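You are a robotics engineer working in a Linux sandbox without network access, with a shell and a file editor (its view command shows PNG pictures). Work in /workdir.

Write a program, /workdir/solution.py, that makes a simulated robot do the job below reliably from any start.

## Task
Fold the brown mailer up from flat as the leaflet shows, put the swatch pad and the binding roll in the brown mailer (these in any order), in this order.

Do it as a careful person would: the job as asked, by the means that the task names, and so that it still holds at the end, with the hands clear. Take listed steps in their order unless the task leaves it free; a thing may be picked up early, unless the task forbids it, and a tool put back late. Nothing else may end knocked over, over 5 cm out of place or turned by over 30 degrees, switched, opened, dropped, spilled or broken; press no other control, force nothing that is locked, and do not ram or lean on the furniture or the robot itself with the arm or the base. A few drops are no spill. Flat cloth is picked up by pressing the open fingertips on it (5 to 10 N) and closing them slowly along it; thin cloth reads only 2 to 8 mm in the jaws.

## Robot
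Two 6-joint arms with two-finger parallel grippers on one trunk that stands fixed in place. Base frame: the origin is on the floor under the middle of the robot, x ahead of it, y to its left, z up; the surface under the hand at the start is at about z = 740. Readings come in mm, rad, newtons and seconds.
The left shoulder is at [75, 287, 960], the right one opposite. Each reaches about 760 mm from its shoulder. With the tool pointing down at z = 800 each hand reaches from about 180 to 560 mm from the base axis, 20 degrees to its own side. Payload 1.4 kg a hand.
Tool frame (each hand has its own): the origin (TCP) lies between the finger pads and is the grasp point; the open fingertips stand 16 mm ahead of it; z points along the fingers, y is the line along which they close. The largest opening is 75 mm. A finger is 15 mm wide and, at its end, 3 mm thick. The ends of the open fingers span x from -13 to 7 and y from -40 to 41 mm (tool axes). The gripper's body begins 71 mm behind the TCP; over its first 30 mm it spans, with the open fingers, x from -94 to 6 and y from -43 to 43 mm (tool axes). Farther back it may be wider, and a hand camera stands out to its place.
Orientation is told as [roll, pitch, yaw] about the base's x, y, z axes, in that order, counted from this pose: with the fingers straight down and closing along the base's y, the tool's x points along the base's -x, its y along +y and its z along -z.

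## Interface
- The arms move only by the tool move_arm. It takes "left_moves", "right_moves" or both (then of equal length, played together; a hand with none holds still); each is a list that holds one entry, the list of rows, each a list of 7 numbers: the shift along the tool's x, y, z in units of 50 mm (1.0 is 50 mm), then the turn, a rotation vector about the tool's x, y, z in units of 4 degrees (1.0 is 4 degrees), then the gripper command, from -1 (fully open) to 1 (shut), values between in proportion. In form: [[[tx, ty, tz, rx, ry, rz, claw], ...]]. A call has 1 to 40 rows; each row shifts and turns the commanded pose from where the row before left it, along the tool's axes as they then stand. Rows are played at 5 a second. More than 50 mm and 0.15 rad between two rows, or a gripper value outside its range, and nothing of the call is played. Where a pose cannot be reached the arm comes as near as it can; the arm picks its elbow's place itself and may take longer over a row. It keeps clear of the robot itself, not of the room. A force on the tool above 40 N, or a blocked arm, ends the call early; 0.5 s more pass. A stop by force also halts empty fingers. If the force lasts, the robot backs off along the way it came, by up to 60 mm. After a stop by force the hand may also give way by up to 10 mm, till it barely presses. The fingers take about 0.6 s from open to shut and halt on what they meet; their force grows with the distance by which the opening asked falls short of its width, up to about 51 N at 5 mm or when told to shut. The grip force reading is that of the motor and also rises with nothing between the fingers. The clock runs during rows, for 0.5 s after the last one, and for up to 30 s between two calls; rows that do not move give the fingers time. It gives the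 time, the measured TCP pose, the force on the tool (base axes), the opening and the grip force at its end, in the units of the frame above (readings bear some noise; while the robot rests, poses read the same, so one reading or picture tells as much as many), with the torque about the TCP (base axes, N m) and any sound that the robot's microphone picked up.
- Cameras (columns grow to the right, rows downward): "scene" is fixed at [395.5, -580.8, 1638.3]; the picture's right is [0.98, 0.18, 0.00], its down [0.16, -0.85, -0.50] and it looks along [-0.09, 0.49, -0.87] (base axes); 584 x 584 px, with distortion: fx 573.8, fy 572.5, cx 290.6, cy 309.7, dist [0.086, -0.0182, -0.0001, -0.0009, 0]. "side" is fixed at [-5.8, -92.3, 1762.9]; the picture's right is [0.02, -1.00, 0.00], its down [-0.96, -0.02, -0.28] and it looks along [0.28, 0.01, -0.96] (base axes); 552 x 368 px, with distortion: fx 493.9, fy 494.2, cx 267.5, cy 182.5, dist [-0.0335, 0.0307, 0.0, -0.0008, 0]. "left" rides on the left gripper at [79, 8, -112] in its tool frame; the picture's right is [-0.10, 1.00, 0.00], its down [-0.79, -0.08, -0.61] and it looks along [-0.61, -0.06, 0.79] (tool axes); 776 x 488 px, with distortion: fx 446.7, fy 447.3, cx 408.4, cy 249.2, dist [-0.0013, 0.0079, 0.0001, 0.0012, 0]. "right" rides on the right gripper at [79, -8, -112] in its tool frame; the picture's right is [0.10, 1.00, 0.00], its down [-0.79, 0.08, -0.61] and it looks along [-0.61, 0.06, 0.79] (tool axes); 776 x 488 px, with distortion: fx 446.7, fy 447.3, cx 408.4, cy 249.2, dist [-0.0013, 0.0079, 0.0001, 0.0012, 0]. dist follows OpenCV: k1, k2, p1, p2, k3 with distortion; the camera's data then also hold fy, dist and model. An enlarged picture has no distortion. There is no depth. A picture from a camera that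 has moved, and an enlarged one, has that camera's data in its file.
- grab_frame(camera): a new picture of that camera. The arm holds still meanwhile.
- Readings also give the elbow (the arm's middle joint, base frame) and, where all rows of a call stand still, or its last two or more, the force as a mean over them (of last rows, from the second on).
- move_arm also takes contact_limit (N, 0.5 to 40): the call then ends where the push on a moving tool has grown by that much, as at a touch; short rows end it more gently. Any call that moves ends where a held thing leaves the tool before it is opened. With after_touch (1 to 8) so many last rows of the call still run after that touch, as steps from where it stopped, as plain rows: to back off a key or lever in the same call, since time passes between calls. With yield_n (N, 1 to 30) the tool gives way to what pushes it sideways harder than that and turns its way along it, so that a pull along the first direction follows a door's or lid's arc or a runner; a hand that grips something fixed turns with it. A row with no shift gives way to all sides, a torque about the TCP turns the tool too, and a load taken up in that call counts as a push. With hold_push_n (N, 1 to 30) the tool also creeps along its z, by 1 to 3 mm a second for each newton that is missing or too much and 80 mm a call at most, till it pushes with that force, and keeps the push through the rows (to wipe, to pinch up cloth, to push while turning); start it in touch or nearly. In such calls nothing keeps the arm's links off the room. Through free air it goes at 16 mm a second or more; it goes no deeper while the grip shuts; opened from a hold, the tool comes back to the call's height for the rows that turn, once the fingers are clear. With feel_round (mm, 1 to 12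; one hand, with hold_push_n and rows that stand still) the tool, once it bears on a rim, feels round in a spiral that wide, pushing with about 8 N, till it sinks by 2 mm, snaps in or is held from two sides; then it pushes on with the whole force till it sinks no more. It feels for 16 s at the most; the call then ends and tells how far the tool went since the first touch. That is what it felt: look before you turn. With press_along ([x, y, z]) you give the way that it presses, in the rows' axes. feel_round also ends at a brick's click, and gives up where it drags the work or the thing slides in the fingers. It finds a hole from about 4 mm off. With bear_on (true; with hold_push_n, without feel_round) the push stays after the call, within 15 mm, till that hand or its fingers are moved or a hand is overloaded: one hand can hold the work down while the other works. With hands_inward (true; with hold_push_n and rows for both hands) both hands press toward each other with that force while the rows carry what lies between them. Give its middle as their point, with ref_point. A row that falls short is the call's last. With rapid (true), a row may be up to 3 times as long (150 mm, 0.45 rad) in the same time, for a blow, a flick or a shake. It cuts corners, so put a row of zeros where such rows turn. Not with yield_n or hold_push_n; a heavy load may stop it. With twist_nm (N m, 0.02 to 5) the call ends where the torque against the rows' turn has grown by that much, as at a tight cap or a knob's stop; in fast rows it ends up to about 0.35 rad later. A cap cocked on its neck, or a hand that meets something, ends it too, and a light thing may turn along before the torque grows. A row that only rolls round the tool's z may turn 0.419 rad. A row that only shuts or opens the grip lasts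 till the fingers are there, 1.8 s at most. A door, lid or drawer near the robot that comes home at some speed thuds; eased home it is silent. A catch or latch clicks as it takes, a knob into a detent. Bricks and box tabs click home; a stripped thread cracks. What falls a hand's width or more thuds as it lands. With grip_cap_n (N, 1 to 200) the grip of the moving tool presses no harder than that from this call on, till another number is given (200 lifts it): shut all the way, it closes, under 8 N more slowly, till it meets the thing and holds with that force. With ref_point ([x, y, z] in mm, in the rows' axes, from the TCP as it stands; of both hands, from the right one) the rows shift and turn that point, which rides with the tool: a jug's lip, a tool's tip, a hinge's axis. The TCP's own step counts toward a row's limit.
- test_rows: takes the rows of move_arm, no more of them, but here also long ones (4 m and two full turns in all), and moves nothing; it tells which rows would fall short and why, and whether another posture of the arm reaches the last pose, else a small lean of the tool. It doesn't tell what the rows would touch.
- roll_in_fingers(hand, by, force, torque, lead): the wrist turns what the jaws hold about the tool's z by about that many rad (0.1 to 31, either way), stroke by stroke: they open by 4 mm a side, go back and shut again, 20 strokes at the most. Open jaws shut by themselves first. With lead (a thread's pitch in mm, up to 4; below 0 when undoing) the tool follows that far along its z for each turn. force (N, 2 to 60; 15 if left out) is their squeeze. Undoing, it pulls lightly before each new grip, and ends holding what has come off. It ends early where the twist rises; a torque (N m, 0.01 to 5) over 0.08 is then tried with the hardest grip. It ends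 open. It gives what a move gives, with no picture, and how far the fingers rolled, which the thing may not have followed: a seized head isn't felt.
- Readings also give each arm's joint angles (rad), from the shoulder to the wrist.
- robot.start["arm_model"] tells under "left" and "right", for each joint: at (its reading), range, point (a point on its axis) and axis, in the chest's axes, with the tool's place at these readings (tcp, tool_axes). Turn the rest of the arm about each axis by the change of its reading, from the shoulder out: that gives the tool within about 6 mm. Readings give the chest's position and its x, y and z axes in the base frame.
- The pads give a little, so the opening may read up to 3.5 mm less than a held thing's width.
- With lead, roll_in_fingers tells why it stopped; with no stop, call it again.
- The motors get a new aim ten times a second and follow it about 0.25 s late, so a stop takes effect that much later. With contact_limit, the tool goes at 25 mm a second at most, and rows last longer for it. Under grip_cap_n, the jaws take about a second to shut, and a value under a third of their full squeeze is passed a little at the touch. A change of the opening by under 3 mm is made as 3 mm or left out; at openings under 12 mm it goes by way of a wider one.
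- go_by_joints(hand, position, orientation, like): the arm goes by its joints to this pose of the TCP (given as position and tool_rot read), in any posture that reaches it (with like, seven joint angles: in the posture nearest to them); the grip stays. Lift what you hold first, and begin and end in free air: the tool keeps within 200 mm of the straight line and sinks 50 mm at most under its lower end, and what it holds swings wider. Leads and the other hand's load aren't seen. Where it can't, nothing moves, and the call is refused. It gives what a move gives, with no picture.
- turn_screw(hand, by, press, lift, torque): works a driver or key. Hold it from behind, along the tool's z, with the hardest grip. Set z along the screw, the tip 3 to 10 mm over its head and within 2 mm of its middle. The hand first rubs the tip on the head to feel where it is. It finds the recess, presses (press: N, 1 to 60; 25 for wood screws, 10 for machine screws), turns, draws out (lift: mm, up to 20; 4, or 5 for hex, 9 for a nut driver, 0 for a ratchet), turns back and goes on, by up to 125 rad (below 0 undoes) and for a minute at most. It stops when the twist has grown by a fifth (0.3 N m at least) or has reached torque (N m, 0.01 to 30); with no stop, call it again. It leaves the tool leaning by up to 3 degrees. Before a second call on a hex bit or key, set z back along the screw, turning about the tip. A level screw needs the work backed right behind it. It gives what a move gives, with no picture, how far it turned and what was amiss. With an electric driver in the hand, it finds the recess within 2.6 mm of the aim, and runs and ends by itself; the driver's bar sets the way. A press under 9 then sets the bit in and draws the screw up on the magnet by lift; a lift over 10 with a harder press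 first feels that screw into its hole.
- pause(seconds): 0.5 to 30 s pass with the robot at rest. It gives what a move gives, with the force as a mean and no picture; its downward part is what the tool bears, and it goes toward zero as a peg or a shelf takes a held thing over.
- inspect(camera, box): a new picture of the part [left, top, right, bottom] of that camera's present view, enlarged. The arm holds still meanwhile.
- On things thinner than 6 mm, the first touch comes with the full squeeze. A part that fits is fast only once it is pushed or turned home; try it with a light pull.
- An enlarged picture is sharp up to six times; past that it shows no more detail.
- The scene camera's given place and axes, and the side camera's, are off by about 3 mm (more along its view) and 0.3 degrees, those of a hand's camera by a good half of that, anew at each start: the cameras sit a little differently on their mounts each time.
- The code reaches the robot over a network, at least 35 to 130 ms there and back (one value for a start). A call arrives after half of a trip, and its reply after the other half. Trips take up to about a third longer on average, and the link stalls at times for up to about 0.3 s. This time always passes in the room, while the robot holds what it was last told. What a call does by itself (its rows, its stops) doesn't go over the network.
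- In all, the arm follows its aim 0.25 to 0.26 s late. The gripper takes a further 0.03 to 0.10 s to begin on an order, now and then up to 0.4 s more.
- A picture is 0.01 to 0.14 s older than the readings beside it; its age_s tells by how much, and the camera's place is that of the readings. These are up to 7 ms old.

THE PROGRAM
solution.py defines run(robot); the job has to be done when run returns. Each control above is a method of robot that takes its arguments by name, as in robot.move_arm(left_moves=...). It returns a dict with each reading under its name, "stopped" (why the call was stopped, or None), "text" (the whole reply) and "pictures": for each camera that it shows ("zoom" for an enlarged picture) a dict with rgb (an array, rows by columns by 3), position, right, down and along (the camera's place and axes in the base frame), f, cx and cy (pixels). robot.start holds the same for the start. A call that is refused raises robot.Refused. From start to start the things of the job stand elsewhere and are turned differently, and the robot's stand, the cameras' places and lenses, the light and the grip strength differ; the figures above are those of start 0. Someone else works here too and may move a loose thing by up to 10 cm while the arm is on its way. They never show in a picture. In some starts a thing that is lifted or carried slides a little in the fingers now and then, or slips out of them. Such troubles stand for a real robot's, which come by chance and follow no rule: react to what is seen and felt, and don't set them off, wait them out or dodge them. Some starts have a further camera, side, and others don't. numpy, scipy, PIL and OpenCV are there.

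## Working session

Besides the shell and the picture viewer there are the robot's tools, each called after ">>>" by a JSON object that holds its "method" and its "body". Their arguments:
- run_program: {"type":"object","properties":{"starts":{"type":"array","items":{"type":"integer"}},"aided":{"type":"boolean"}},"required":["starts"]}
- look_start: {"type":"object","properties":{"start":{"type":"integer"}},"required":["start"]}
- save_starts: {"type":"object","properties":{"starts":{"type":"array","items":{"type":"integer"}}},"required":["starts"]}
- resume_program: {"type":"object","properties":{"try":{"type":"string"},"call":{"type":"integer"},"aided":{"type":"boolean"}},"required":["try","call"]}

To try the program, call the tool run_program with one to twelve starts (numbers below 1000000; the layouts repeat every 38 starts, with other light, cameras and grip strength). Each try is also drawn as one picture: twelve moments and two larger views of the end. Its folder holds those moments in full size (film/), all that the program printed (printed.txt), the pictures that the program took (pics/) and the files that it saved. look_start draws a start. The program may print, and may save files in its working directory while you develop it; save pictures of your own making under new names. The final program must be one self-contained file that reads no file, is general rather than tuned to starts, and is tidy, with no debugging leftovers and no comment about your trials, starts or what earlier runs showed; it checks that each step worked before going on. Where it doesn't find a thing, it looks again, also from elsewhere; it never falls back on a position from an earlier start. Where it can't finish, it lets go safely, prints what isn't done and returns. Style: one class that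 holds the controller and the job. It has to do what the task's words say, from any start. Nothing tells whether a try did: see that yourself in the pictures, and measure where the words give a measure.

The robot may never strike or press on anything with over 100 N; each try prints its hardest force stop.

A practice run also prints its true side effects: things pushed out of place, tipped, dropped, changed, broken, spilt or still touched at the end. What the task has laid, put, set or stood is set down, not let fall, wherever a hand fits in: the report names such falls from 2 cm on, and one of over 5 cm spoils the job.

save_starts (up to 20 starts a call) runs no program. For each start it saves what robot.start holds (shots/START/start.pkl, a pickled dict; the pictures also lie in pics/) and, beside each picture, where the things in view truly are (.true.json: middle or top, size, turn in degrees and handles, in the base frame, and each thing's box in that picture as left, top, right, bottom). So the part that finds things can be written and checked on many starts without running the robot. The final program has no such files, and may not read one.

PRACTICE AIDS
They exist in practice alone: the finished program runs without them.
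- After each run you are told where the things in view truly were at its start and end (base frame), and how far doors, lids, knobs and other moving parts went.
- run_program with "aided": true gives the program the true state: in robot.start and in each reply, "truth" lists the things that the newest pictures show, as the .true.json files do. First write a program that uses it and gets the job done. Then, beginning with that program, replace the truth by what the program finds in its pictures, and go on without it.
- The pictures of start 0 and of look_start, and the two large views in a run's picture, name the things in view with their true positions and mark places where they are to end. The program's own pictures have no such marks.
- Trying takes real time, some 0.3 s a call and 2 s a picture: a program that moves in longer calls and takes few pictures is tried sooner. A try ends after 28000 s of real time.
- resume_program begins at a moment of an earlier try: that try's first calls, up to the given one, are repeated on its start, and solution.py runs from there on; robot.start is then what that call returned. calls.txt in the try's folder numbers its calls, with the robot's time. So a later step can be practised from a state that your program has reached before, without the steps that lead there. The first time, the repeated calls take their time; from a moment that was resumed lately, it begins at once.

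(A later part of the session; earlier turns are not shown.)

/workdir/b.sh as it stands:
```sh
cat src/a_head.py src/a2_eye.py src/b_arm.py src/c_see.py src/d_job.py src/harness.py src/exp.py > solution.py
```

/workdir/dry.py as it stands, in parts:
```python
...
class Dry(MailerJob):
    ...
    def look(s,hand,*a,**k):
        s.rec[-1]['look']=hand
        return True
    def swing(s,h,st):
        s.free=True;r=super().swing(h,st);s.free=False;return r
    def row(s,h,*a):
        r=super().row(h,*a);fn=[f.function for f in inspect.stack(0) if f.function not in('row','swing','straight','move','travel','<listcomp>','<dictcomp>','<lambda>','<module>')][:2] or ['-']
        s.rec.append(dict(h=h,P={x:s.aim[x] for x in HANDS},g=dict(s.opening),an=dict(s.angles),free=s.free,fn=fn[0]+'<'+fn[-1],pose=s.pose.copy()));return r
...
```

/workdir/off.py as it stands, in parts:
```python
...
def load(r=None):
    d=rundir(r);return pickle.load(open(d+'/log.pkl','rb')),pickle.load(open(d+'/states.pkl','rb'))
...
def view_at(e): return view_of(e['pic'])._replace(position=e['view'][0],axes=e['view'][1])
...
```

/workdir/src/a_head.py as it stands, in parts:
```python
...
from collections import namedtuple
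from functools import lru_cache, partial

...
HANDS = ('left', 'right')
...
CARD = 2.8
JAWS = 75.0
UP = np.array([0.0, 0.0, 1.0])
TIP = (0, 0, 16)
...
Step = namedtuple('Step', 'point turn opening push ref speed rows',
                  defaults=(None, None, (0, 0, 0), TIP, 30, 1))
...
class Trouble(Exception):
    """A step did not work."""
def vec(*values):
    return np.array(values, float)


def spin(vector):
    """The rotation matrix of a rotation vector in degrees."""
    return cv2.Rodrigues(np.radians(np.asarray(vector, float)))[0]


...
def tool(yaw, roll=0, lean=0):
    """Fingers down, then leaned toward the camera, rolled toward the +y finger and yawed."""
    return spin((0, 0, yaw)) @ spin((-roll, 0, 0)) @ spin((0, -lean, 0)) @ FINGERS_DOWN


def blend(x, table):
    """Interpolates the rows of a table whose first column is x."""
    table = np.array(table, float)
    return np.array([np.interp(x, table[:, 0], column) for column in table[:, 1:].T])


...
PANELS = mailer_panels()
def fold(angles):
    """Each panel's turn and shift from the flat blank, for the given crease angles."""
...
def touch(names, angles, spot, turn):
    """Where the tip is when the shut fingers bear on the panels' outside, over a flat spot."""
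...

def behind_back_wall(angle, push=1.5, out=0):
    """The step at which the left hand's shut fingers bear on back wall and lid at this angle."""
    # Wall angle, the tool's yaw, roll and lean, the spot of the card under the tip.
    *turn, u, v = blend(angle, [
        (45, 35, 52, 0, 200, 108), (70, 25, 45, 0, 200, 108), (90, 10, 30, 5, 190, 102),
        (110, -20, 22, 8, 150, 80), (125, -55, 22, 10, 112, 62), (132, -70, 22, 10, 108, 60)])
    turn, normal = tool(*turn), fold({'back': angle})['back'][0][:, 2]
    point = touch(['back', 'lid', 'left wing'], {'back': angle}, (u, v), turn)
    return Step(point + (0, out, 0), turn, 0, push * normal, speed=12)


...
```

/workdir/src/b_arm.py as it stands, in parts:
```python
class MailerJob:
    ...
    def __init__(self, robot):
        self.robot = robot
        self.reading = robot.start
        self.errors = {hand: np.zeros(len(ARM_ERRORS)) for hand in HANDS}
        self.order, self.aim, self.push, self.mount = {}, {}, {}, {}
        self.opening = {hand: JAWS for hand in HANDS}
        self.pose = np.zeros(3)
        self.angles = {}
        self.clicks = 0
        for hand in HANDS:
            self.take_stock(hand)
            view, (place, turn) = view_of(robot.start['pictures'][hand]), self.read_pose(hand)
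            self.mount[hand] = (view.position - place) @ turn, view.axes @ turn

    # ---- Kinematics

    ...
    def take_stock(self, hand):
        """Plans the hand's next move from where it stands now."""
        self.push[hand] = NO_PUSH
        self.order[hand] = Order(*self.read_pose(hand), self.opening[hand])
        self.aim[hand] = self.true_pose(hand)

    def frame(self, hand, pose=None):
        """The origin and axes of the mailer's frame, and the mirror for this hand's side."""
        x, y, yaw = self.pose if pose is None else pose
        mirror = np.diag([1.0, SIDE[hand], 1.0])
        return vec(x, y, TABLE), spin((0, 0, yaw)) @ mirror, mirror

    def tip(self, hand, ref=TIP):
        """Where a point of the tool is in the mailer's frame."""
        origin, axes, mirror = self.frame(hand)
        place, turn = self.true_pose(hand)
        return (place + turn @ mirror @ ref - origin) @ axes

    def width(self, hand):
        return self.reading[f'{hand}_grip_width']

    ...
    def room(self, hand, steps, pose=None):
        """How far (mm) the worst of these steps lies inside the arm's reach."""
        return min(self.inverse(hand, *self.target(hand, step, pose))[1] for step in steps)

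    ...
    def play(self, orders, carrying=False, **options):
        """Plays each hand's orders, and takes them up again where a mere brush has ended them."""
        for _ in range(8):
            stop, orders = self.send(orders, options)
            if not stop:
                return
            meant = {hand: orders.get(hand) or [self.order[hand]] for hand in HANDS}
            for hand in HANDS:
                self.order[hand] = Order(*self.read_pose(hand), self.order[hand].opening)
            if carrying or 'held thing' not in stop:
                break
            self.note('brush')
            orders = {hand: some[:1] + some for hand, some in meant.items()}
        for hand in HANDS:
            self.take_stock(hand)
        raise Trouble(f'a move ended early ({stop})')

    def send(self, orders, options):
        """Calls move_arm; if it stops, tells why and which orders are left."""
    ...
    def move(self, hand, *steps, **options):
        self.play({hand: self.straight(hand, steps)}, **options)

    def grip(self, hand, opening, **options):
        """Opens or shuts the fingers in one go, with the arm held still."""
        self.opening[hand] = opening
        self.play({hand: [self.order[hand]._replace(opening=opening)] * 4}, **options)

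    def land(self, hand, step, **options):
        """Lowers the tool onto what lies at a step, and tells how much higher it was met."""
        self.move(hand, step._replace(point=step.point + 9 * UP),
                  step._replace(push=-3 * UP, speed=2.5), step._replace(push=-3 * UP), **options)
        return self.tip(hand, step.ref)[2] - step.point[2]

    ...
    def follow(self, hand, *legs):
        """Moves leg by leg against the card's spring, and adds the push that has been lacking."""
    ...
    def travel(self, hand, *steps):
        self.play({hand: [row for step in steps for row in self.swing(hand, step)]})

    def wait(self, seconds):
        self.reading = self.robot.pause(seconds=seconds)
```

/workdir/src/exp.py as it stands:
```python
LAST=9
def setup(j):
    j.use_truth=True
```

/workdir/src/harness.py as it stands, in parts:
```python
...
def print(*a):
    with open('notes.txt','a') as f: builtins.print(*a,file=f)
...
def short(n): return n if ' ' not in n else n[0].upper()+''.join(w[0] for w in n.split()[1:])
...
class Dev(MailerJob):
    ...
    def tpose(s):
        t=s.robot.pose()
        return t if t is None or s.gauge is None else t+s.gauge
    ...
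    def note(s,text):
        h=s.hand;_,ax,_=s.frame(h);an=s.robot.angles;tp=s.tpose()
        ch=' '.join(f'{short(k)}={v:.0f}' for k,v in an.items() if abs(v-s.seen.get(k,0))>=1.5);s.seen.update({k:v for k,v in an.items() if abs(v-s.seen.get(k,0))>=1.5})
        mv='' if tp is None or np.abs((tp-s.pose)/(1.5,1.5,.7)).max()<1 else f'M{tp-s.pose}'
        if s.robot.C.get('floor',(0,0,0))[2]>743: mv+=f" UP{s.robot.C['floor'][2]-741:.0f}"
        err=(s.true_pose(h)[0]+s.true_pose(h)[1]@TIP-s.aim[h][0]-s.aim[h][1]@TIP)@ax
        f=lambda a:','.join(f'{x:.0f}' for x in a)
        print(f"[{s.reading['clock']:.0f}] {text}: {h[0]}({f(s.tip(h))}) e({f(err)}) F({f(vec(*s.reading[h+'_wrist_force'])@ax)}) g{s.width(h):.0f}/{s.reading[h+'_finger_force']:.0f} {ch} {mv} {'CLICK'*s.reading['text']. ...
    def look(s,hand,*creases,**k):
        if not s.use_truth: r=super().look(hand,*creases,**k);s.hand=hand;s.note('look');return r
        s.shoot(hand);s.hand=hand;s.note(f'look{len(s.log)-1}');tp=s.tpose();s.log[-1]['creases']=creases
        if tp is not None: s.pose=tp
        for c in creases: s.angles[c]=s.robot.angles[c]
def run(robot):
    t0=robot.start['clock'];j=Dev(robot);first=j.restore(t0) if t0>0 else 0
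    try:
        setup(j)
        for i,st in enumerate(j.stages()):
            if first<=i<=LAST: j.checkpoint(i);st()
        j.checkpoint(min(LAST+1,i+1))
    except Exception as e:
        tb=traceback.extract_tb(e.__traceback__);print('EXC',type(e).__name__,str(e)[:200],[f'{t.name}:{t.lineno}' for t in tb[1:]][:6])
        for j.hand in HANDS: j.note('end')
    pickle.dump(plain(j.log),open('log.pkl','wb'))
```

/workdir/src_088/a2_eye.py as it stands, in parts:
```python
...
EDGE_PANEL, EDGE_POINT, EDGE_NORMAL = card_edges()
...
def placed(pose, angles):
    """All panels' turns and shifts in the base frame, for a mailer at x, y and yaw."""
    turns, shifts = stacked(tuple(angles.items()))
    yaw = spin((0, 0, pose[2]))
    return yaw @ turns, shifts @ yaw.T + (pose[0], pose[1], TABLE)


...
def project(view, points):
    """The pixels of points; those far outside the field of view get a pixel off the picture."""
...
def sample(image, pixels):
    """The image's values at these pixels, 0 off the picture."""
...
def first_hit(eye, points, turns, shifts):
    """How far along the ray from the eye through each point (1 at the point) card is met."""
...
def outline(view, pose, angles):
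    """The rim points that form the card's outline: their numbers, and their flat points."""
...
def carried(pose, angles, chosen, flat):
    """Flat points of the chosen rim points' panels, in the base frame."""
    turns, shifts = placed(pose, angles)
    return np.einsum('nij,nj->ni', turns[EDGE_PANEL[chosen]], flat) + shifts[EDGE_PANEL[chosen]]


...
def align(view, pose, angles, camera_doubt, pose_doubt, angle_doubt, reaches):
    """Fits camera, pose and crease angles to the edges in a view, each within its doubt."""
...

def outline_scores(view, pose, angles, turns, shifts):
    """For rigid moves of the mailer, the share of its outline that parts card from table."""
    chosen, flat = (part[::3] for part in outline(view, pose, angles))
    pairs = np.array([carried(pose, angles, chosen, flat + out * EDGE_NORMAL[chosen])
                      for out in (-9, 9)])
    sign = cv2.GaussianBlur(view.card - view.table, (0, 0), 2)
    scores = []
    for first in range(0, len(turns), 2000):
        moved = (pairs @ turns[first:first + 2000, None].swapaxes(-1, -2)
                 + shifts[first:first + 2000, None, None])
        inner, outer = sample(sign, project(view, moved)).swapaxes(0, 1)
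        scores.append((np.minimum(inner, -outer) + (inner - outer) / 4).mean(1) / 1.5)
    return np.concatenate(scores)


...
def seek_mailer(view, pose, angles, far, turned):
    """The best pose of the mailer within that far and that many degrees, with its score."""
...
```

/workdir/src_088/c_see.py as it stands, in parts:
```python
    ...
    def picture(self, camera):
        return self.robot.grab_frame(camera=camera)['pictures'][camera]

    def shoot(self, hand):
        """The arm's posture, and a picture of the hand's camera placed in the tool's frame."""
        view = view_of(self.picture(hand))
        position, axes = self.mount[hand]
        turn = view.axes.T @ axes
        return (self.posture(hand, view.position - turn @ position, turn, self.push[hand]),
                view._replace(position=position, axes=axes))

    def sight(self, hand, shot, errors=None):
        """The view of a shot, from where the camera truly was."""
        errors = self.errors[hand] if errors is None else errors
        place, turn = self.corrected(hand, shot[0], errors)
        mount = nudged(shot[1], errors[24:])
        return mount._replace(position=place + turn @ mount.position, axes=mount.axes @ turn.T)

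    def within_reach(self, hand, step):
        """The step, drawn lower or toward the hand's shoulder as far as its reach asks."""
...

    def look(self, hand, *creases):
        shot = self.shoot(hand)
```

View /workdir/v/a.png

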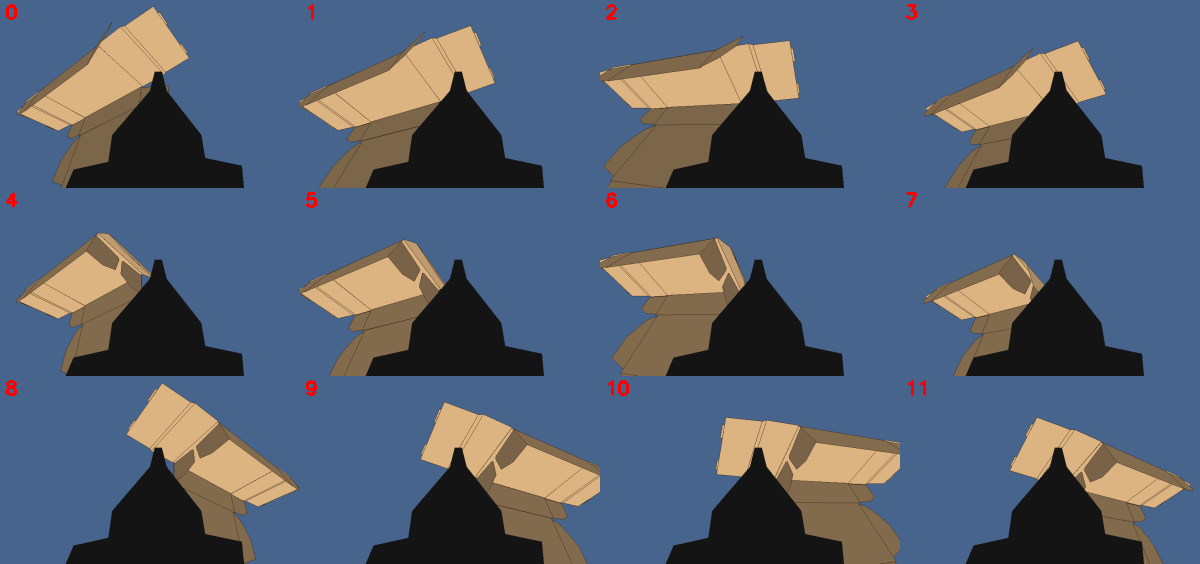

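```bash
cd /workdir && python3 - <<'E'
s=open('src/a2_eye.py').read()
s=s.replace('''def outline_scores(''','''def hangs_on(name, crease):
    return name is not None and (name == crease or hangs_on(PANELS[name].parent, crease))


def seek_angle(view, pose, angles, crease):
    """The angle of a crease at which the rims of its panels best match steps in the picture."""
    chosen = np.flatnonzero(np.array([hangs_on(name, crease) for name in PANELS])[EDGE_PANEL])
    tried = np.arange(-80, 140, 3.0) if 'ear' in crease else np.arange(0, 110, 1.5)
    scores = -abs(tried - angles.get(crease, 0)) / 2000
    for number, angle in enumerate(tried):
        trial = {**angles, crease: angle}
        points = np.array([carried(pose, trial, chosen, EDGE_POINT[chosen] + out * EDGE_NORMAL[chosen])
                           for out in (-3.5, 3.5)])
        shown = first_hit(view.position, points[0], *placed(pose, trial)) > 0.98
        pixels = project(view, points)
        inner, outer = sample(view.colour, pixels)
        step = np.linalg.norm(inner - outer, axis=1) / (np.linalg.norm(inner + outer, axis=1) + 1)
        scores[number] += np.mean(shown * (np.minimum(step / 0.1, 1) * (outer.min(1) > 0)
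                                           * sample(view.card, pixels[0])
                                           - sample(view.table, pixels[0])))
    return tried[scores.argmax()], scores


def outline_scores(''')
open('src/a2_eye.py','w').write(s)
s=open('src/c_see.py').read()
s=s[:s.index("    def look(self")]+'''    def look(self, hand, *creases):
        """Brings the mailer's pose and these creases' angles up to date."""
        self.pose, self.angles = read_mailer(self.sight(hand, self.shoot(hand)), self.pose,
                                             self.angles, creases)[:2]

'''
open('src/c_see.py','w').write(s)
s=open('src/a2_eye.py').read()
s=s.rstrip()+'''


def read_mailer(view, pose, angles, creases):
    """The mailer's pose and crease angles as a view shows them; these creases may lie anywhere."""
    loose = {name: 3 for name, angle in angles.items() if angle}
    fit = align(view, pose, angles, (0.25, 1), (4, 1.5), {**loose, **dict.fromkeys(creases, 8)},
                (16, 8, 4))
    angles = dict(angles)
    for crease in creases:
        angles[crease] = seek_angle(fit.view, fit.pose, {**fit.angles, **angles}, crease)[0]
    if creases:
        fit = align(view, fit.pose, angles, (0.25, 1), (3, 1), {**loose, **dict.fromkeys(creases, 4)},
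                    (8, 4))
    return fit.pose, fit.angles, fit


'''
open('src/a2_eye.py','w').write(s)
E
cat > t52.py <<'E'
exec(open('off.py').read())
rng=np.random.default_rng(0)
NOM={23:{'front':18},25:{'back':15},27:{'back':15},28:{'back':58},29:{'back':90},31:{'front':18},32:{'front':86},33:{'right back ear':-28},34:{'right back ear':90},35:{'right front ear':-15},36:{'right front ear':90},38:{'left back ear':-28},39:{'left back ear':90},40:{'left front ear':-15},41:{'left front ear':90},43:{'left inner':8},44:{'left outer':45},48:{'right inner':8},49:{'right outer':45}}
rows={}
for r in sys.argv[1:]:
    log,S=load(r)
    for i,e in enumerate(log):
        if i<22 or e['tpose'] is None: continue
        tr={**e['angles'],**e['tangles']};an={k:v+rng.normal()*2 for k,v in tr.items() if abs(v)>3 and k.split()[-1] not in('lid','wing','tuck')};cr=e.get('creases',())
        an.update({k:v for k,v in NOM.get(i,{}).items() if k in cr})
        t=time.time();p,a,f=read_mailer(view_at(e),e['pose'],an,cr);d=p-e['tpose'];d[:2]=d[:2]@spin((0,0,p[2]))[:2,:2]
        rows.setdefault(i,[]).append(f"{d[0]:4.1f} {d[1]:4.1f} {d[2]:4.1f} n{len(f.edges.chosen):3d} "+(' '.join(f'{a[c]:4.0f}/{tr[c]:3.0f}' for c in cr) or ' '*8))
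for i,v in rows.items(): print(i,' | '.join(v))
print(time.time()-t)
E
python3 t52.py 88_5 88_4 88_22 88_3
```

```text
22 -0.1  2.1 -0.1 n 64          |  0.7  2.4 -0.0 n 71          |  0.6  2.3  0.3 n 25          |  0.4  4.1  0.2 n 37         
23 -1.1  3.0 -0.0 n 45   18/ 20 | -0.1  2.1 -0.2 n 57   18/ 18 |  0.3  1.7 -0.6 n 10   22/ 19 |  0.8  4.6  0.3 n 21    5/  5
24  0.3  0.0 -0.1 n 60          |  0.2 -0.6 -0.3 n 84          |  0.2  0.8 -0.1 n 56          |  0.6  0.1  0.0 n 59         
25  1.0 -0.1 -0.1 n 63   13/ 14 |  0.1 -0.1 -0.4 n 64   14/ 16 |  0.9  0.4 -0.0 n 68   10/ 10 |  0.4 -0.2 -0.1 n 59   14/ 15
26  0.5  0.2  0.1 n 86          |  1.0  0.1 -0.2 n 72          |  1.7  0.3 -0.0 n 70          |  1.5 -1.5  0.2 n 39         
27  4.1 -0.9 -0.1 n 32   13/ 14 |  3.9 -2.7 -0.0 n 15   14/ 16 |  3.7  0.6 -0.1 n 26   10/ 11 |  4.0 -1.9 -0.1 n 14   14/ 15
28  3.4 -1.5 -2.0 n  0   62/ 60 |  3.2 -1.7 -1.9 n  0   62/ 60 |  5.4 -3.5 -3.3 n  0   60/ 59 |  1.3 -0.8 -0.8 n  0   63/ 62
29  0.9 -1.5 -0.2 n133   92/ 92 | -0.1 -1.8 -0.2 n117   95/ 96 | -0.3 -2.4 -0.1 n114   95/ 97 |  0.2 -1.1 -0.2 n 77   93/ 92
30  0.5  3.3  0.1 n104          |  1.2  0.8  0.4 n 79          |  1.4  3.0  0.1 n 78          |  1.3  2.6  0.1 n 89         
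31  2.3  1.8 -0.1 n 44   19/ 20 | -1.1 -0.9 -0.2 n 28   26/ 18 | -1.5  0.6 -0.1 n 14   27/ 19 | -1.6  0.6  0.3 n 12   11/  5
32  1.7  0.9 -0.2 n 68   89/ 88 |  2.3  0.0 -0.1 n 70   88/ 86 |  2.5  0.6  0.2 n 51   86/ 84 |  1.1  0.1  0.3 n 10    3/  7
33  0.1 -0.4 -0.1 n 87  -27/-27 |  1.3 -1.8 -0.3 n 69  -42/-42 |  2.4 -0.3 -0.4 n 65  -46/-45 |  0.9 -0.5  0.0 n 57  -29/-29
34  1.5 -1.0  0.0 n 73   88/ 90 |  2.8 -0.5 -0.1 n 66   85/ 88 |  4.0  0.5 -0.2 n 66   82/ 86 |  3.3 -0.1 -0.4 n 50   85/ 88
35 -0.3 -0.2  0.1 n 79  -11/-13 |  0.3 -2.1 -0.4 n 37  139/-10 | -0.1 -0.0  0.1 n  5  124/ -1
36  1.7 -1.3 -0.3 n 68   84/ 90 |  2.1 -0.6 -0.3 n 43   79/ 90 |  2.2 -3.7  0.1 n 10   91/ 91
37  0.1 -0.3 -0.3 n 88          |  1.3  0.1 -0.2 n 77          |  0.3  0.3 -0.4 n 63         
38 -0.4  0.1  0.2 n 85  -27/-27 |  0.4 -0.5  0.3 n 71  -41/-42 |  0.4 -1.8  0.5 n 63  -45/-45
39  0.7 -0.6 -0.3 n 65   91/ 92 |  3.7 -0.3  0.2 n 68   91/ 89 |  2.7 -3.2  0.2 n 81  -47/-46
40 -0.9  0.0  0.1 n 65   -2/-13 | -0.9 -0.8 -0.2 n 75   -2/-10 | -3.3 -3.6 -0.3 n 92   -2/ -0
41  0.5  0.7  0.2 n 79   91/ 92 |  0.1 -0.1 -0.3 n 80   93/ 95 | -0.5 -0.5 -0.2 n 77   90/ 93
42 -0.2 -0.6 -0.1 n 57          |  0.8 -1.0 -0.0 n 50          |  0.7 -0.9  0.0 n 72         
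43  1.9 -1.7  0.0 n 56    8/  9 |  0.5 -3.1 -0.6 n 55   13/ 11 |  1.1 -4.1  0.0 n 64   10/ 10
44 -1.1  2.0 -0.1 n 40   89/ 47 | -4.3  3.5  0.2 n 39   93/ 47 |  0.4  1.4  0.7 n 40   66/ 46
45 -0.3 -1.3 -0.3 n 46         
46  0.7  3.1 -0.1 n105         
47  0.4 -1.2 -0.2 n 60         
48 -0.6  1.4  0.1 n 54    1/  0
49 -1.5  0.3 -0.4 n 28   88/  0
0.5755796432495117
```

```bash
cd /workdir && python3 - <<'E'
s=open('src/a2_eye.py').read()
a=s.index("def seek_angle(");b=s.index("def outline_scores(")
s=s[:a]+'''def silhouette(view, pose, angles):
    """Which pixels the mailer would cover, in a picture of a quarter of the size."""
    covered = np.zeros_like(view.card[::4, ::4])
    for panel, turn, shift in zip(PANELS.values(), *placed(pose, angles)):
        pixels = project(view, panel.corners @ turn.T[:2] + CARD / 2 * turn[:, 2] + shift)
        cv2.fillConvexPoly(covered, np.int32(pixels.clip(-9999, 9999)), 1, shift=2)
    return covered


def rim_score(view, pose, angles, chosen):
    """The share of these rim points at which the picture steps from card to something else."""
    points = np.array([carried(pose, angles, chosen, EDGE_POINT[chosen] + out * EDGE_NORMAL[chosen])
                       for out in (-3.5, 3.5)])
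    shown = first_hit(view.position, points[0], *placed(pose, angles)) > 0.98
    pixels = project(view, points)
    inner, outer = sample(view.colour, pixels)
    step = np.linalg.norm(inner - outer, axis=1) / (np.linalg.norm(inner + outer, axis=1) + 1)
    return np.mean(np.minimum(step / 0.1, 1) * shown * outer.any(1) * sample(view.card, pixels[0]))


def seek_angle(view, pose, angles, crease):
    """The angle of a crease that best explains the picture."""
    chosen = np.flatnonzero(np.array([hangs_on(name, crease) for name in PANELS])[EDGE_PANEL])
    tried = np.arange(-80, 140, 3.0) if 'ear' in crease else np.arange(0, 110, 1.5)
    trials = [{**angles, crease: angle} for angle in tried]
    covers = np.array([silhouette(view, pose, trial) for trial in trials])
    changing = (covers.sum((1, 2)) - covers.min(0).sum()).max()
    scores = ((covers * (view.card - view.table)[::4, ::4]).sum((1, 2)) / max(changing, 200)
              + [rim_score(view, pose, trial, chosen) for trial in trials]
              - abs(tried - angles.get(crease, 0)) / 1000)
    return tried[scores.argmax()], scores


'''+s[b:]
open('src/a2_eye.py','w').write(s)
E
python3 t52.py 88_5 88_4 88_22 88_3 | grep '/'
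```

```text
23 -1.1  3.0 -0.0 n 45   18/ 20 | -0.1  2.1 -0.2 n 57   18/ 18 |  0.2  1.4 -0.6 n 10   21/ 19 |  0.8  4.6  0.3 n 21    5/  5
25  1.1 -0.1 -0.1 n 63   13/ 14 |  0.5  0.1 -0.2 n 74   15/ 16 |  0.9  0.4 -0.0 n 68   10/ 10 |  0.4 -0.2 -0.1 n 59   14/ 15
27  4.1 -0.9 -0.1 n 32   13/ 14 |  3.9 -2.7 -0.0 n 15   14/ 16 |  3.7  0.6 -0.1 n 26   10/ 11 |  4.0 -1.9 -0.1 n 14   14/ 15
28  3.4 -1.5 -2.0 n  0   62/ 60 |  3.2 -1.7 -1.9 n  0   62/ 60 |  5.4 -3.5 -3.3 n  0   60/ 59 |  1.3 -0.8 -0.8 n  0   63/ 62
29  0.9 -1.5 -0.2 n133   92/ 92 | -0.1 -1.8 -0.2 n117   95/ 96 | -0.3 -2.4 -0.1 n114   95/ 97 |  0.2 -1.1 -0.2 n 77   93/ 92
31  2.1  1.6 -0.1 n 43   19/ 20 |  1.2 -0.9 -0.0 n 30   20/ 18 | -0.6  0.5 -0.1 n 15   25/ 19 | -2.7  0.6  0.3 n 12   15/  5
32  1.7  0.9 -0.2 n 68   89/ 88 |  2.3  0.0 -0.1 n 70   88/ 86 |  2.5  0.6  0.2 n 51   86/ 84 |  1.1  0.1  0.3 n 10    3/  7
33  0.1 -0.4 -0.1 n 87  -27/-27 |  1.3 -1.8 -0.3 n 69  -42/-42 |  2.4 -0.3 -0.4 n 65  -46/-45 |  0.9 -0.5  0.0 n 57  -29/-29
34  1.5 -1.0  0.0 n 73   88/ 90 |  2.8 -0.5 -0.1 n 66   85/ 88 |  4.0  0.5 -0.2 n 66   82/ 86 |  3.3 -0.1 -0.4 n 50   85/ 88
35 -0.3 -0.2  0.1 n 79  -11/-13 |  0.3 -2.1 -0.4 n 37  139/-10 | -0.1 -0.0  0.1 n  5  124/ -1
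36  1.7 -1.3 -0.3 n 68   84/ 90 |  2.1 -0.6 -0.3 n 43   79/ 90 |  2.2 -3.7  0.1 n 10   91/ 91
38 -0.4  0.1  0.2 n 85  -27/-27 |  0.4 -0.5  0.3 n 71  -41/-42 |  0.4 -1.8  0.5 n 63  -45/-45
39  0.7 -0.6 -0.3 n 65   91/ 92 |  3.7 -0.3  0.2 n 68   91/ 89 |  2.7 -3.2  0.2 n 81  -47/-46
40 -0.9  0.0  0.1 n 65  -11/-13 | -0.9 -0.8 -0.2 n 75   -2/-10 | -3.3 -3.6 -0.3 n 92   -2/ -0
41  0.5  0.7  0.2 n 79   91/ 92 |  0.1 -0.1 -0.3 n 80   93/ 95 | -0.5 -0.5 -0.2 n 77   90/ 93
43  1.9 -1.7  0.0 n 56    8/  9 |  0.5 -3.1 -0.6 n 55   13/ 11 |  1.1 -4.2  0.0 n 64    9/ 10
44  1.1 -0.3 -0.1 n 40   47/ 47 | -2.1  3.7  0.1 n 36   67/ 47 |  0.4  1.4  0.7 n 40   66/ 46
48 -0.6  1.4  0.1 n 54    1/  0
49  0.1 -0.1  0.0 n 66    0/  0
```

```bash
cd /workdir && cp -r src src_093 && cat > src/d_job.py <<'E'
    # ---- Trying and checking

    def park(self, hand):
        self.travel(hand, self.within_reach(hand, OVERVIEW))

    def review(self, hand, *creases):
        """Looks at the whole mailer from the hand's parking place."""
        self.park(hand)
        self.look(hand, *creases, far=120)

    def withdraw(self, hand):
        """Lets go, and draws the hand back along its fingers and up."""
        self.take_stock(hand)
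        if self.reading[f'{hand}_finger_force'] > 5 and self.width(hand) > 2:
            self.grip(hand, min(self.width(hand) + 14, JAWS), grip_cap_n=200)
        origin, axes, _ = self.frame(hand)
        for back, height in ((45, 70), (25, 120)):
            point = self.tip(hand) - back * self.aim[hand][1][:, 2] @ axes
            with suppress(Trouble):
                self.move(hand, Step(np.maximum(point, (-999, -999, height)), speed=15))

    def bend(self, hand, crease, least, action, *details):
        """Repeats an action till a crease is seen to stay at that angle at least."""
        for _ in range(4):
            try:
                action(hand, *details)
            except Trouble as trouble:
                self.note(f'TROUBLE {trouble}')
                self.withdraw(hand)
                self.review(hand, crease)
            if self.angles[crease] >= least:
                return
            self.note(f'RETRY {crease}')
        raise Trouble(f'the crease of the {crease} panel does not stay folded')

    def hold(self, hand, spot, turn, opening=50, pull=(0, 0)):
        """Pins the mailer's floor to the table with the fingertips."""
        point = vec(*spot, CARD + 2)
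        self.travel(hand, Step(point + (-30, 10, 85), tool(*turn), opening))
        self.move(hand, Step(point + 6 * UP), Step(point, speed=3),
                  Step(point, push=-6 * UP, rows=2))
        self.move(hand, Step(self.tip(hand), push=(*pull, -20 if opening else -14), rows=3))
        self.note('hold')

    def unhold(self, hand):
        origin, axes, _ = self.frame(hand)
        place, turn = self.aim[hand]
        point = (place + turn @ TIP - origin) @ axes
        self.move(hand, Step(point, rows=4), Step(point + 8 * UP, speed=5),
                  Step(point + (-30, 10, 85)))
        self.park(hand)

    # ---- Front and back wall

    def crease_wall(self, hand, wall):
        """Breaks a wall's crease: one finger stands on the blank, the other lifts the rim."""
        s, v, lean, height, top = (1, 113, -7, 55.5, 35) if wall == 'back' else (-1, 65, 0, 58, 32)
        rest = np.radians(max(self.angles.get(wall, 0), 0))
        ahead = 70.8 - height * np.cos(rest)
        rim = height * np.sin(rest)
        first = max(np.degrees(np.arcsin((rim - 7) / 71)), 0) if rim > 3 else -2
        bite = min(rim, 7)

        def step(roll, opening=None, push=(0, 0, 0), above=0, **more):
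            sin, cos = np.sin(np.radians(roll)), np.cos(np.radians(roll))
            gap = opening or ahead * cos - 1.5 + np.sqrt(height ** 2 - (bite + ahead * sin) ** 2)
            return Step((s * (64 - ahead - above * sin), v, CARD + 2 + above * cos),
                        tool(-90, -s * roll, lean), opening or gap - 18, push,
                        (0, -s * gap / 2, 16), **more)

        self.travel(hand, step(first, JAWS, above=80))
        self.look(hand)
        self.move(hand, step(first, JAWS, above=12), step(first, JAWS, speed=4),
                  step(first, JAWS, -26 * UP))
        self.note(f'down {first:.0f}')
        self.move(hand, step(first, push=-26 * UP), grip_cap_n=18 if rim < 3 else 11)
        for roll in np.linspace(first, top, 5)[1:]:
            self.move(hand, step(roll, push=(-s * min(3 + roll / 8, 7), 0, -26), rows=3),
                      grip_cap_n=18 if roll < 18 and rim < 3 else 12)
            self.note(f'roll{roll:.0f}')
            if self.width(hand) < 54:
                break
        else:
            self.wait(4)
        self.move(hand, step(roll, JAWS, -6 * UP, rows=3), step(max(first, 15), JAWS, -3 * UP),
                  step(15, JAWS, above=80), grip_cap_n=200)
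        self.angles[wall] = 14
        if wall == 'back':
            self.look(hand, wall)
        else:
            self.review(hand, wall)

    def overfold(self, hand, wall, v):
        """Presses a wall on till its ears bear on the blank, and waits till its crease has set."""
        s = 1 if wall == 'back' else -1
        _, axes, mirror = self.frame(hand)
        turn = axes.T @ self.aim[hand][1] @ mirror
        for angle, force in ((136, 6), (142, 8), (146, 10), (149, 12), (149, 12)):
            u, _, z = self.tip(hand)
            radius = np.clip(np.hypot(u - 64 * s, z), 34, 54)
            point = touch([wall], {wall: angle}, (s * (64 + radius), v), turn)
            outward, _, normal = fold({wall: angle})[wall][0].T
            self.move(hand, Step(point, push=force * normal + s * outward * (44 - radius) / 4,
                                 speed=3, rows=3))
            self.note(f'over{angle}')
        self.wait(15)
        self.angles.update({wall: 88, **{f'{side} {wall} ear': -20 - 8 * s for side in HANDS}})

    def lift_lid(self, hand):
        """Takes the lid's wing between the open fingers and swings the back wall up with it."""
        def under(angle, push=2, out=0, above=0):
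            # Wall angle, the tool's yaw, roll and twist.
            yaw, roll, twist = blend(angle, [(10, 38, 68, 10), (35, 32, 76, 25), (50, 28, 75, 38),
                                             (70, 20, 68, 52), (90, 14, 62, 65), (120, 15, 62, 72)])
            turn, shift = fold({'back': angle})['back']
            return Step(turn @ (198, 142 + out, 0) + shift + above * UP,
                        tool(yaw, roll) @ spin((0, 0, twist)), JAWS, push * turn[:, 2],
                        (5.5, JAWS / 2, -24), 12)

        self.review(hand)
        first = max(self.angles['back'] - 4, 9.5)
        self.travel(hand, under(first, 0, 60, 80))
        self.move(hand, under(first, 0, 50, 10), under(first, 0, 40), under(first, 0))
        self.note('under')
        self.move(hand, *map(under, np.linspace(first + 8, 120, 12)))
        self.note('lift')
        self.wait(4)
        self.move(hand, *(under(angle, 0) for angle in range(110, 50, -10)), under(55, 0, 60))
        self.angles['back'] = 60
        self.look(hand, 'back', locate=False)

    def raise_back_wall(self, hand):
        def behind(angle, push=1.5, out=0):
            # Wall angle, the tool's yaw, roll and lean, the spot of the card under the tip.
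            *turn, u, v = blend(angle, [(45, 35, 52, 0, 200, 108), (70, 25, 45, 0, 200, 108),
                                        (90, 10, 30, 5, 190, 102), (110, -20, 22, 8, 150, 80),
                                        (125, -55, 22, 10, 112, 62), (132, -70, 22, 10, 108, 60)])
            turn, normal = tool(*turn), fold({'back': angle})['back'][0][:, 2]
            point = touch(['back', 'lid', 'left wing'], {'back': angle}, (u, v), turn)
            return Step(point + (0, out, 0), turn, 0, push * normal, speed=12)

        first = self.angles['back'] - 8
        self.travel(hand, behind(first, 0, 65))
        self.move(hand, behind(first, 0), *map(behind, np.linspace(first + 5, 132, 16)))
        self.overfold(hand, 'back', 60)
        self.move(hand, *(behind(angle, 0) for angle in range(140, 70, -5)), behind(75, 0, 70))
        self.travel(hand, Step((0, 210, 150), tool(-30, 10, 15)))
        self.look(hand, 'back')

    @staticmethod
    def behind_front_wall(angle, push=3):
        turn, normal = tool(-90, -20, 31), fold({'front': angle})['front'][0][:, 2]
        return Step(touch(['front'], {'front': angle}, (-108, 67), turn), turn, 0, push * normal,
                    speed=10)

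    def raise_front_wall(self, hand):
        behind = self.behind_front_wall
        self.review(hand, 'front')
        first = self.angles['front']
        self.travel(hand, Step((-135, 80, 100), behind(0).turn, 0))
        self.move(hand, Step((-138, 67, 30)))
        low = self.land(hand, Step(vec(-136, 67, 0))) + 2.5
        self.note(f'land {low:.1f}')
        self.move(hand, Step((-136, 67, low), rows=3))
        for u, push in ((-124, 0), (-120, 1), (-116, 3), (-115, 5)):
            self.move(hand, behind(30, push)._replace(point=vec(u, 67, low), rows=3))
        self.note('under')
        self.follow(hand, *([behind(angle, 5) for angle in range(last - 15, last + 1, 5)]
                            for last in (45, 70, 90, 110, 130)))
        self.overfold(hand, 'front', 67)
        self.move(hand, *(behind(angle, 0) for angle in range(140, 60, -10)), Step((-95, 90, 100)))
        self.review(hand, 'front')

    def square_front_wall(self, hand):
        """Pushes the front wall upright again, so that its ears sink below the sides' tops."""
        behind = self.behind_front_wall
        above = behind(62, 0)._replace(point=behind(62).point + (0, 25, 70), speed=30)
        self.travel(hand, above)
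        self.move(hand, behind(62, 0))
        self.follow(hand, [behind(80, 0), behind(97)], [behind(97)], [behind(97)])
        self.wait(3)
        self.move(hand, behind(75, 0), above)
        self.angles['front'] = 85
        self.review(hand, 'front')

    # ---- Ears

    def fold_ear(self, hand, wall):
        name, ear, s = f'{hand} {wall} ear', f'left {wall} ear', 1 if wall == 'back' else -1
        # Ear angle, the tool's yaw, roll and lean, the tip's place along and up the ear.
        if wall == 'back':
            table = [(-44, 77, 40, -18, 52, 39), (0, 36, 50, -4, 48, 36), (50, 30, 57, 6, 43, 25),
                     (100, 24, 52, 22, 40, 24), (158, 37, 52, 30, 41, 23)]
        elif hand == 'left':
            table = [(-32, 79, 7, -39, 50, 24), (0, 66, 21, -34, 47, 22),
                     (50, 33, 26, -33, 43, 22), (100, 53, 23, -34, 40, 23),
                     (158, 62, 3, -41, 41, 22)]
        else:
            table = [(-32, -93, -36, 46, 50, 23), (0, -93, -44, 44, 47, 22),
                     (50, -96, -33, 46, 43, 22), (100, -76, 15, 48, 40, 23),
                     (158, -84, 15, 49, 41, 22)]

        def on_ear(angle, push=3):
            *turn, along, up = blend(angle, table)
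            turn, angles = tool(*turn), {wall: self.angles[wall], ear: angle}
            return Step(touch([ear], angles, (s * (64 + up), 100 + along), turn), turn, 0,
                        push * fold(angles)[ear][0][:, 2], speed=10)

        def drawn_back(step, far, up):
            return step._replace(point=step.point - far * step.turn[:, 2] + up * UP)

        first = table[0][0]
        if wall == 'back':
            self.travel(hand, drawn_back(on_ear(first, 0), 95, 25))
            self.look(hand, name)
            first = min(first, self.angles[name] - 16)
        else:
            self.travel(hand, drawn_back(on_ear(first, 0), 35, 60))
        self.move(hand, drawn_back(on_ear(first, 0), 30, 10), on_ear(first, 0))
        self.note('behind')
        self.follow(hand, *([on_ear(last - 12), on_ear(last)] for last in range(-12, 140, 24)),
                    [on_ear(146)], [on_ear(153)], [on_ear(155)])
        self.wait(12)
        self.note('held')
        end = on_ear(72, 0)
        self.move(hand, *(on_ear(angle, 0) for angle in (145, 130, 115, 100, 85)), end,
                  drawn_back(end, 50, 10), drawn_back(end, 75, 35))
        self.angles[name] = 90
        if wall == 'back':
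            self.look(hand, name, locate=False)
        self.review(hand, *[name] * (wall == 'front'))

    # ---- Side walls

    def side_step(self, hand, v, z, roll, opening, finger=0, push=(0, 0), shift=0, **more):
        """A step across a side wall, with the least lean toward the robot that the reach allows."""
        for lean in range(14, 52, 3):
            u = -15 + (lean - 14) / 2
            if self.room(hand, [Step((u, *spot), tool(0, 0, lean))
                                for spot in ((92, 66), (92, 10), (66, 66))]) > 15:
                break
        return Step(vec(u + shift, v, z + 5.5 * np.sin(np.radians(lean))), tool(0, roll, lean),
                    opening, vec(0, *push), (0, finger * opening / 2, 16), **more)

    def raise_side(self, hand):
        """Bends a side's rim up off the table, gets a finger under it and swings the side up."""
        step = partial(self.side_step, hand)
        self.travel(hand, step(225, 90, 12, JAWS, 1))
        self.look(hand)
        table = self.land(hand, step(233, 0, 12, JAWS, 1))
        self.move(hand, step(233, table, 12, JAWS, 1, (0, -3)),
                  step(225, table, 12, JAWS, 1, (-8, -3), speed=2))
        self.note(f'rim {table:.1f}')
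        self.move(hand, *(step(164 + 60 * np.cos(angle), table + 60 * np.sin(angle), 12, JAWS, 1,
                               (-7, 0)) for angle in np.radians((6, 14, 22, 30, 36, 41))))
        self.note('lift')
        self.wait(3)
        self.move(hand, step(220, 38, 20, JAWS, 1, speed=8), step(240, 30, 38, JAWS, 1, speed=8))
        self.angles.update({f'{hand} outer': 0, f'{hand} top': 0, f'{hand} inner': 12})
        self.look(hand, f'{hand} inner', locate=False)
        if self.angles[f'{hand} inner'] < 6:
            raise Trouble('the rim of the side has not come up')
        self.move(hand, step(236, 12, 38, JAWS, 1), step(232, table + 3.5, 38, JAWS, 1, speed=3),
                  step(217, table + 3.5, 38, JAWS, 1, (-2, 0), speed=4))
        self.note('under')
        for v, z in ((210, 16), (190, 42), (166, 62), (133, 79), (102, 88)):
            self.move(hand, step(v, z, 38, JAWS, 1, speed=8))
        self.note('up')
        self.wait(5)
        self.move(hand, step(150, 78, 38, JAWS, 1, speed=12), step(215, 60, 38, JAWS, 1, speed=14),
                  step(235, 95, 38, JAWS, 1))
        self.angles.update({f'{hand} outer': 46, f'{hand} top': 6, f'{hand} inner': 10})
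        self.look(hand, f'{hand} outer', locate=False)

    def roll_side(self, hand, again):
        """Pushes a side upright and rolls its inner wall over the ears."""
        step = partial(self.side_step, hand)
        # The inner fingertip's place, the tool's roll, the opening and the push.
        path = [(68, 59, 22, 45, 0, -3), (69, 43, 12, 38, 0, -3), (73, 30, 0, 34, 0, -2),
                (85, 23, 0, 24, 0, 0)]
        if again:
            self.travel(hand, step(175, 100, 42, JAWS, 1))
            self.move(hand, step(165, 33, 42, JAWS, 1), step(125, 38, 42, JAWS, 1, (-1, 0), speed=8),
                      step(109, 42, 42, JAWS, 1, (-2, 0), speed=6, rows=3))
        else:
            self.move(hand, step(235, 95, 45, 13, 1, rows=5), step(205, 55, 45, 13, -1))
            path = [(160, 64, 42, 13, -1, 0), (128, 82, 36, 13, -2, 0), (101, 89, 30, 13, -3, 0),
                    (86, 85, 20, 13, -3, -2), (76, 77, 10, 13, -2, -3), (76, 77, 10, 52, -1, -3),
                    (72, 71, 24, 51, 0, -3), *path]
        for v, z, roll, opening, *push in path:
            self.move(hand, step(v, z, roll, opening, -1, push, speed=7, rows=3))
            self.note(f'{v},{z}')

    def pinch_side(self, hand):
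        """Squeezes a side shut and draws its inner wall down, so that the tabs enter the slots."""
        for z in (18, 13, 11):
            self.move(hand, Step(self.tip(hand), push=-8 * UP, rows=2))
            self.grip(hand, 0, grip_cap_n=200)
            self.wait(1)
            self.note('pinch')
            if self.width(hand) < 11:
                break
            self.move(hand, Step(self.tip(hand), rows=2))
            self.grip(hand, self.width(hand) + 11)
            self.move(hand, self.side_step(hand, 99, z, 0, self.opening[hand], speed=5, rows=2))
        if not 6 < self.width(hand) < 11:
            raise Trouble('the side is not between the fingers')
        clicks = self.clicks
        for cap in (26, 22, 19, 17, 15, 13):
            if self.clicks >= clicks + 2 or self.tip(hand)[2] < 13:
                break
            self.move(hand, Step(self.tip(hand), push=-28 * UP, rows=3), grip_cap_n=cap)
            self.note(f'slide{cap}')
        self.move(hand, Step(self.tip(hand), rows=3))
        self.grip(hand, 26, grip_cap_n=200)
        self.move(hand, self.side_step(hand, 100, 78, 0, 26))

    def press_side(self, hand, shift):
        step = partial(self.side_step, hand, shift=shift)
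        self.move(hand, step(100, 78, 0, 0, rows=4))
        self.land(hand, step(99, 62, 0, 0))
        for force in (14, 22):
            self.move(hand, Step(self.tip(hand), push=-force * UP, rows=3))
            self.note(f'press{force}')
        self.move(hand, step(99.5, 66, 0, 0, rows=3), step(100, 82, 0, 0))

    def close_side(self, hand):
        """Rolls a side shut and presses it down till both its tabs have clicked home."""
        home = self.clicks + 2
        for again in range(5):
            try:
                self.roll_side(hand, again)
                self.pinch_side(hand)
                self.press_side(hand, 0)
                if self.clicks == home - 1:
                    self.press_side(hand, 25)
                self.move(hand, self.side_step(hand, 130, 130, 10, 0))
            except Trouble as trouble:
                self.note(f'TROUBLE {trouble}')
                self.withdraw(hand)
            angles = (90, 90, 90) if self.clicks >= home else (50, 37, 70)
            self.angles.update(zip((f'{hand} outer', f'{hand} top', f'{hand} inner'), angles))
            self.review(hand)
            if self.clicks >= home:
                self.angles.update(front=88, back=88)
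                return
            self.note('RETRY side')
        raise Trouble(f'the tabs of the {hand} side do not click home')

    # ---- The job

    def stages(self):
        def levers():
            self.park('right')
            self.bend('left', 'front', 12, self.crease_wall, 'front')
            self.bend('left', 'back', 9, self.crease_wall, 'back')
            self.park('left')

        def lid():
            self.hold('right', (-26, 55), (-100, -50, 8), 0)
            self.bend('left', 'back', 45, self.lift_lid)

        def back():
            self.bend('left', 'back', 82, self.raise_back_wall)
            self.unhold('right')

        def front():
            self.hold('left', (16, 40), (-10, 0, 34), pull=(-3, 0))
            self.bend('right', 'front', 76, self.raise_front_wall)

        def ears(hand):
            for wall in ('back', 'front'):
                self.bend(hand, f'{hand} {wall} ear', 72, self.fold_ear, wall)

        def ears_l():
            self.unhold('left')
            self.hold('right', (15, 40), (-32, 0, 42))
            self.review('left')
            ears('left')
            self.bend('left', 'front', 80, self.square_front_wall)

        def side_r():
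            self.unhold('right')
            self.hold('left', (8, 36), (-20, 0, 36))
            self.bend('right', 'right outer', 25, self.raise_side)

        return [self.survey, levers, lid, back, front, lambda: ears('right'), ears_l,
                lambda: self.bend('left', 'left outer', 25, self.raise_side), lambda: self.close_side('left'),
                side_r, lambda: self.close_side('right'), lambda: self.unhold('left')]

    def note(self, text):
        pass


E
python3 - <<'E'
s=open('src/a_head.py').read()
s=s[:s.index("def behind_back_wall")]
s=s.replace("from functools","from contextlib import suppress\nfrom functools")
s=s.replace('''def blend(x''','''OVERVIEW = Step((-70, 220, 150), tool(-20, 5, 8))


def blend(x''')
open('src/a_head.py','w').write(s)
s=open('src/a2_eye.py').read()
s=s[:s.index("def read_mailer")]+'''def agreement(view, pose, angles):
    """The share of the expected outline that the picture bears out, where it can tell."""
    chosen, flat = outline(view, pose, angles)
    inner, outer = (project(view, carried(pose, angles, chosen, flat + out * EDGE_NORMAL[chosen]))
                    for out in (-6, 6))
    right = (sample(view.card, inner) * sample(view.table, outer)).sum()
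    wrong = np.maximum(sample(view.table, inner),
                       sample(view.card, inner) * sample(view.card, outer)).sum()
    return (right + 8) / (right + wrong + 8)


def read_mailer(view, pose, angles, creases):
    """Fits the mailer's pose and crease angles to a view; these creases may lie anywhere."""
    loose = {name: 3 for name, angle in angles.items() if angle}
    fit = align(view, pose, angles, (0.25, 1), (4, 1.5), {**loose, **dict.fromkeys(creases, 8)},
                (16, 8, 4))
    if len(fit.edges.chosen) > 25:
        pose = fit.pose
    for crease in creases:
        angles = {**angles, crease: seek_angle(view, pose, angles, crease)}
    if not creases:
        return fit
    return align(view, pose, angles, (0.25, 1), (3, 1), {**loose, **dict.fromkeys(creases, 4)},
                 (8, 4))


'''
s=s.replace("return tried[scores.argmax()], scores","return tried[scores.argmax()]")
open('src/a2_eye.py','w').write(s)
s=open('src/c_see.py').read()
s=s[:s.index("    def look(self")]+'''    def look(self, hand, *creases, locate=True, far=0):
        """Brings these creases' angles, and the mailer's pose, up to date from a new picture."""
        view = self.sight(hand, self.shoot(hand))
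        fit = read_mailer(view, self.pose, self.angles, creases)
        agreed = agreement(*fit[:3])
        if locate and agreed < 0.6:
            pose = seek_mailer(view, self.pose, self.angles, max(far, 30), 30)[0]
            other = read_mailer(view, pose, self.angles, creases)
            if agreement(*other[:3]) > max(agreed + 0.2, 0.7):
                fit = other
            if not far and np.linalg.norm(fit.pose - self.pose) > 15:
                raise Trouble('the mailer has moved')
        self.angles.update({crease: fit.angles[crease] for crease in creases})
        if locate and len(fit.edges.chosen) > 25:
            self.pose = fit.pose
            self.angles.update({wall: fit.angles[wall] for wall in ('front', 'back')
                                if fit.angle_doubt.get(wall, 9) < 1.5})
        return fit

'''
open('src/c_see.py','w').write(s)
s=open('src/b_arm.py').read()
s=s.replace('''        for hand in HANDS:
            self.take_stock(hand)
        raise Trouble(f'a move ended early ({stop})')''','''        for hand in HANDS:
            if hand in moving:
                self.take_stock(hand)
            else:
                self.send({hand: meant[hand][-1:] * 3}, {})
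        raise Trouble(f'a move ended early ({stop})')''')
s=s.replace('''        for _ in range(8):
            stop, orders''','''        moving = list(orders)
        for _ in range(8):
            stop, orders''')
open('src/b_arm.py','w').write(s)
s=open('src/harness.py').read()
a=s.index("    def look(s,hand");b=s.index("def run(robot)")
s=s[:a]+'''    def look(s,hand,*creases,**k):
        f=super().look(hand,*creases,**k);s.hand=hand;s.log[-1].update(creases=creases,k=k);tp=s.tpose()
        s.note(f"look{len(s.log)-1} n{len(f.edges.chosen)} a{agreement(*f[:3]):.2f} "+' '.join(f'{short(c)}:{s.angles[c]:.0f}/{s.robot.angles.get(c,0):.0f}' for c in creases))
        return f
'''+s[b:]
s=s.replace("mv='' if tp is None or np.abs((tp-s.pose)/(1.5,1.5,.7)).max()<1 else f'M{tp-s.pose}'","mv='' if tp is None or np.abs((tp-s.pose)/(2.5,2.5,1)).max()<1 else f'M{np.r_[(tp-s.pose)[:2]@spin((0,0,tp[2]))[:2,:2],tp[2]-s.pose[2]].round().astype(int)}'")
open('src/harness.py','w').write(s)
s=open('dry.py').read()
s=s.replace("""        s.rec[-1]['look']=hand
""","""        s.rec[-1]['look']=hand
    def press_side(s,*a): super().press_side(*a);s.clicks+=2
    def hold(s,*a,**k): s.free=False;super().hold(*a,**k)
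    def bend(s,hand,c,least,action,*d):
        action(hand,*d)
""").replace("        return True\n","")
open('dry.py','w').write(s)
E
sed -i 's/^LAST=.*/LAST=12/' src/exp.py; sh b.sh; python3 dry.py "[(400,160,10),(380,240,10),(415,60,15),(380,100,10),(420,230,15)]"
```

```text
(400, 160, 10) 501 
(380, 240, 10) 501 
(415, 60, 15) 501 
(380, 100, 10) 501 
(420, 230, 15) 501 
```

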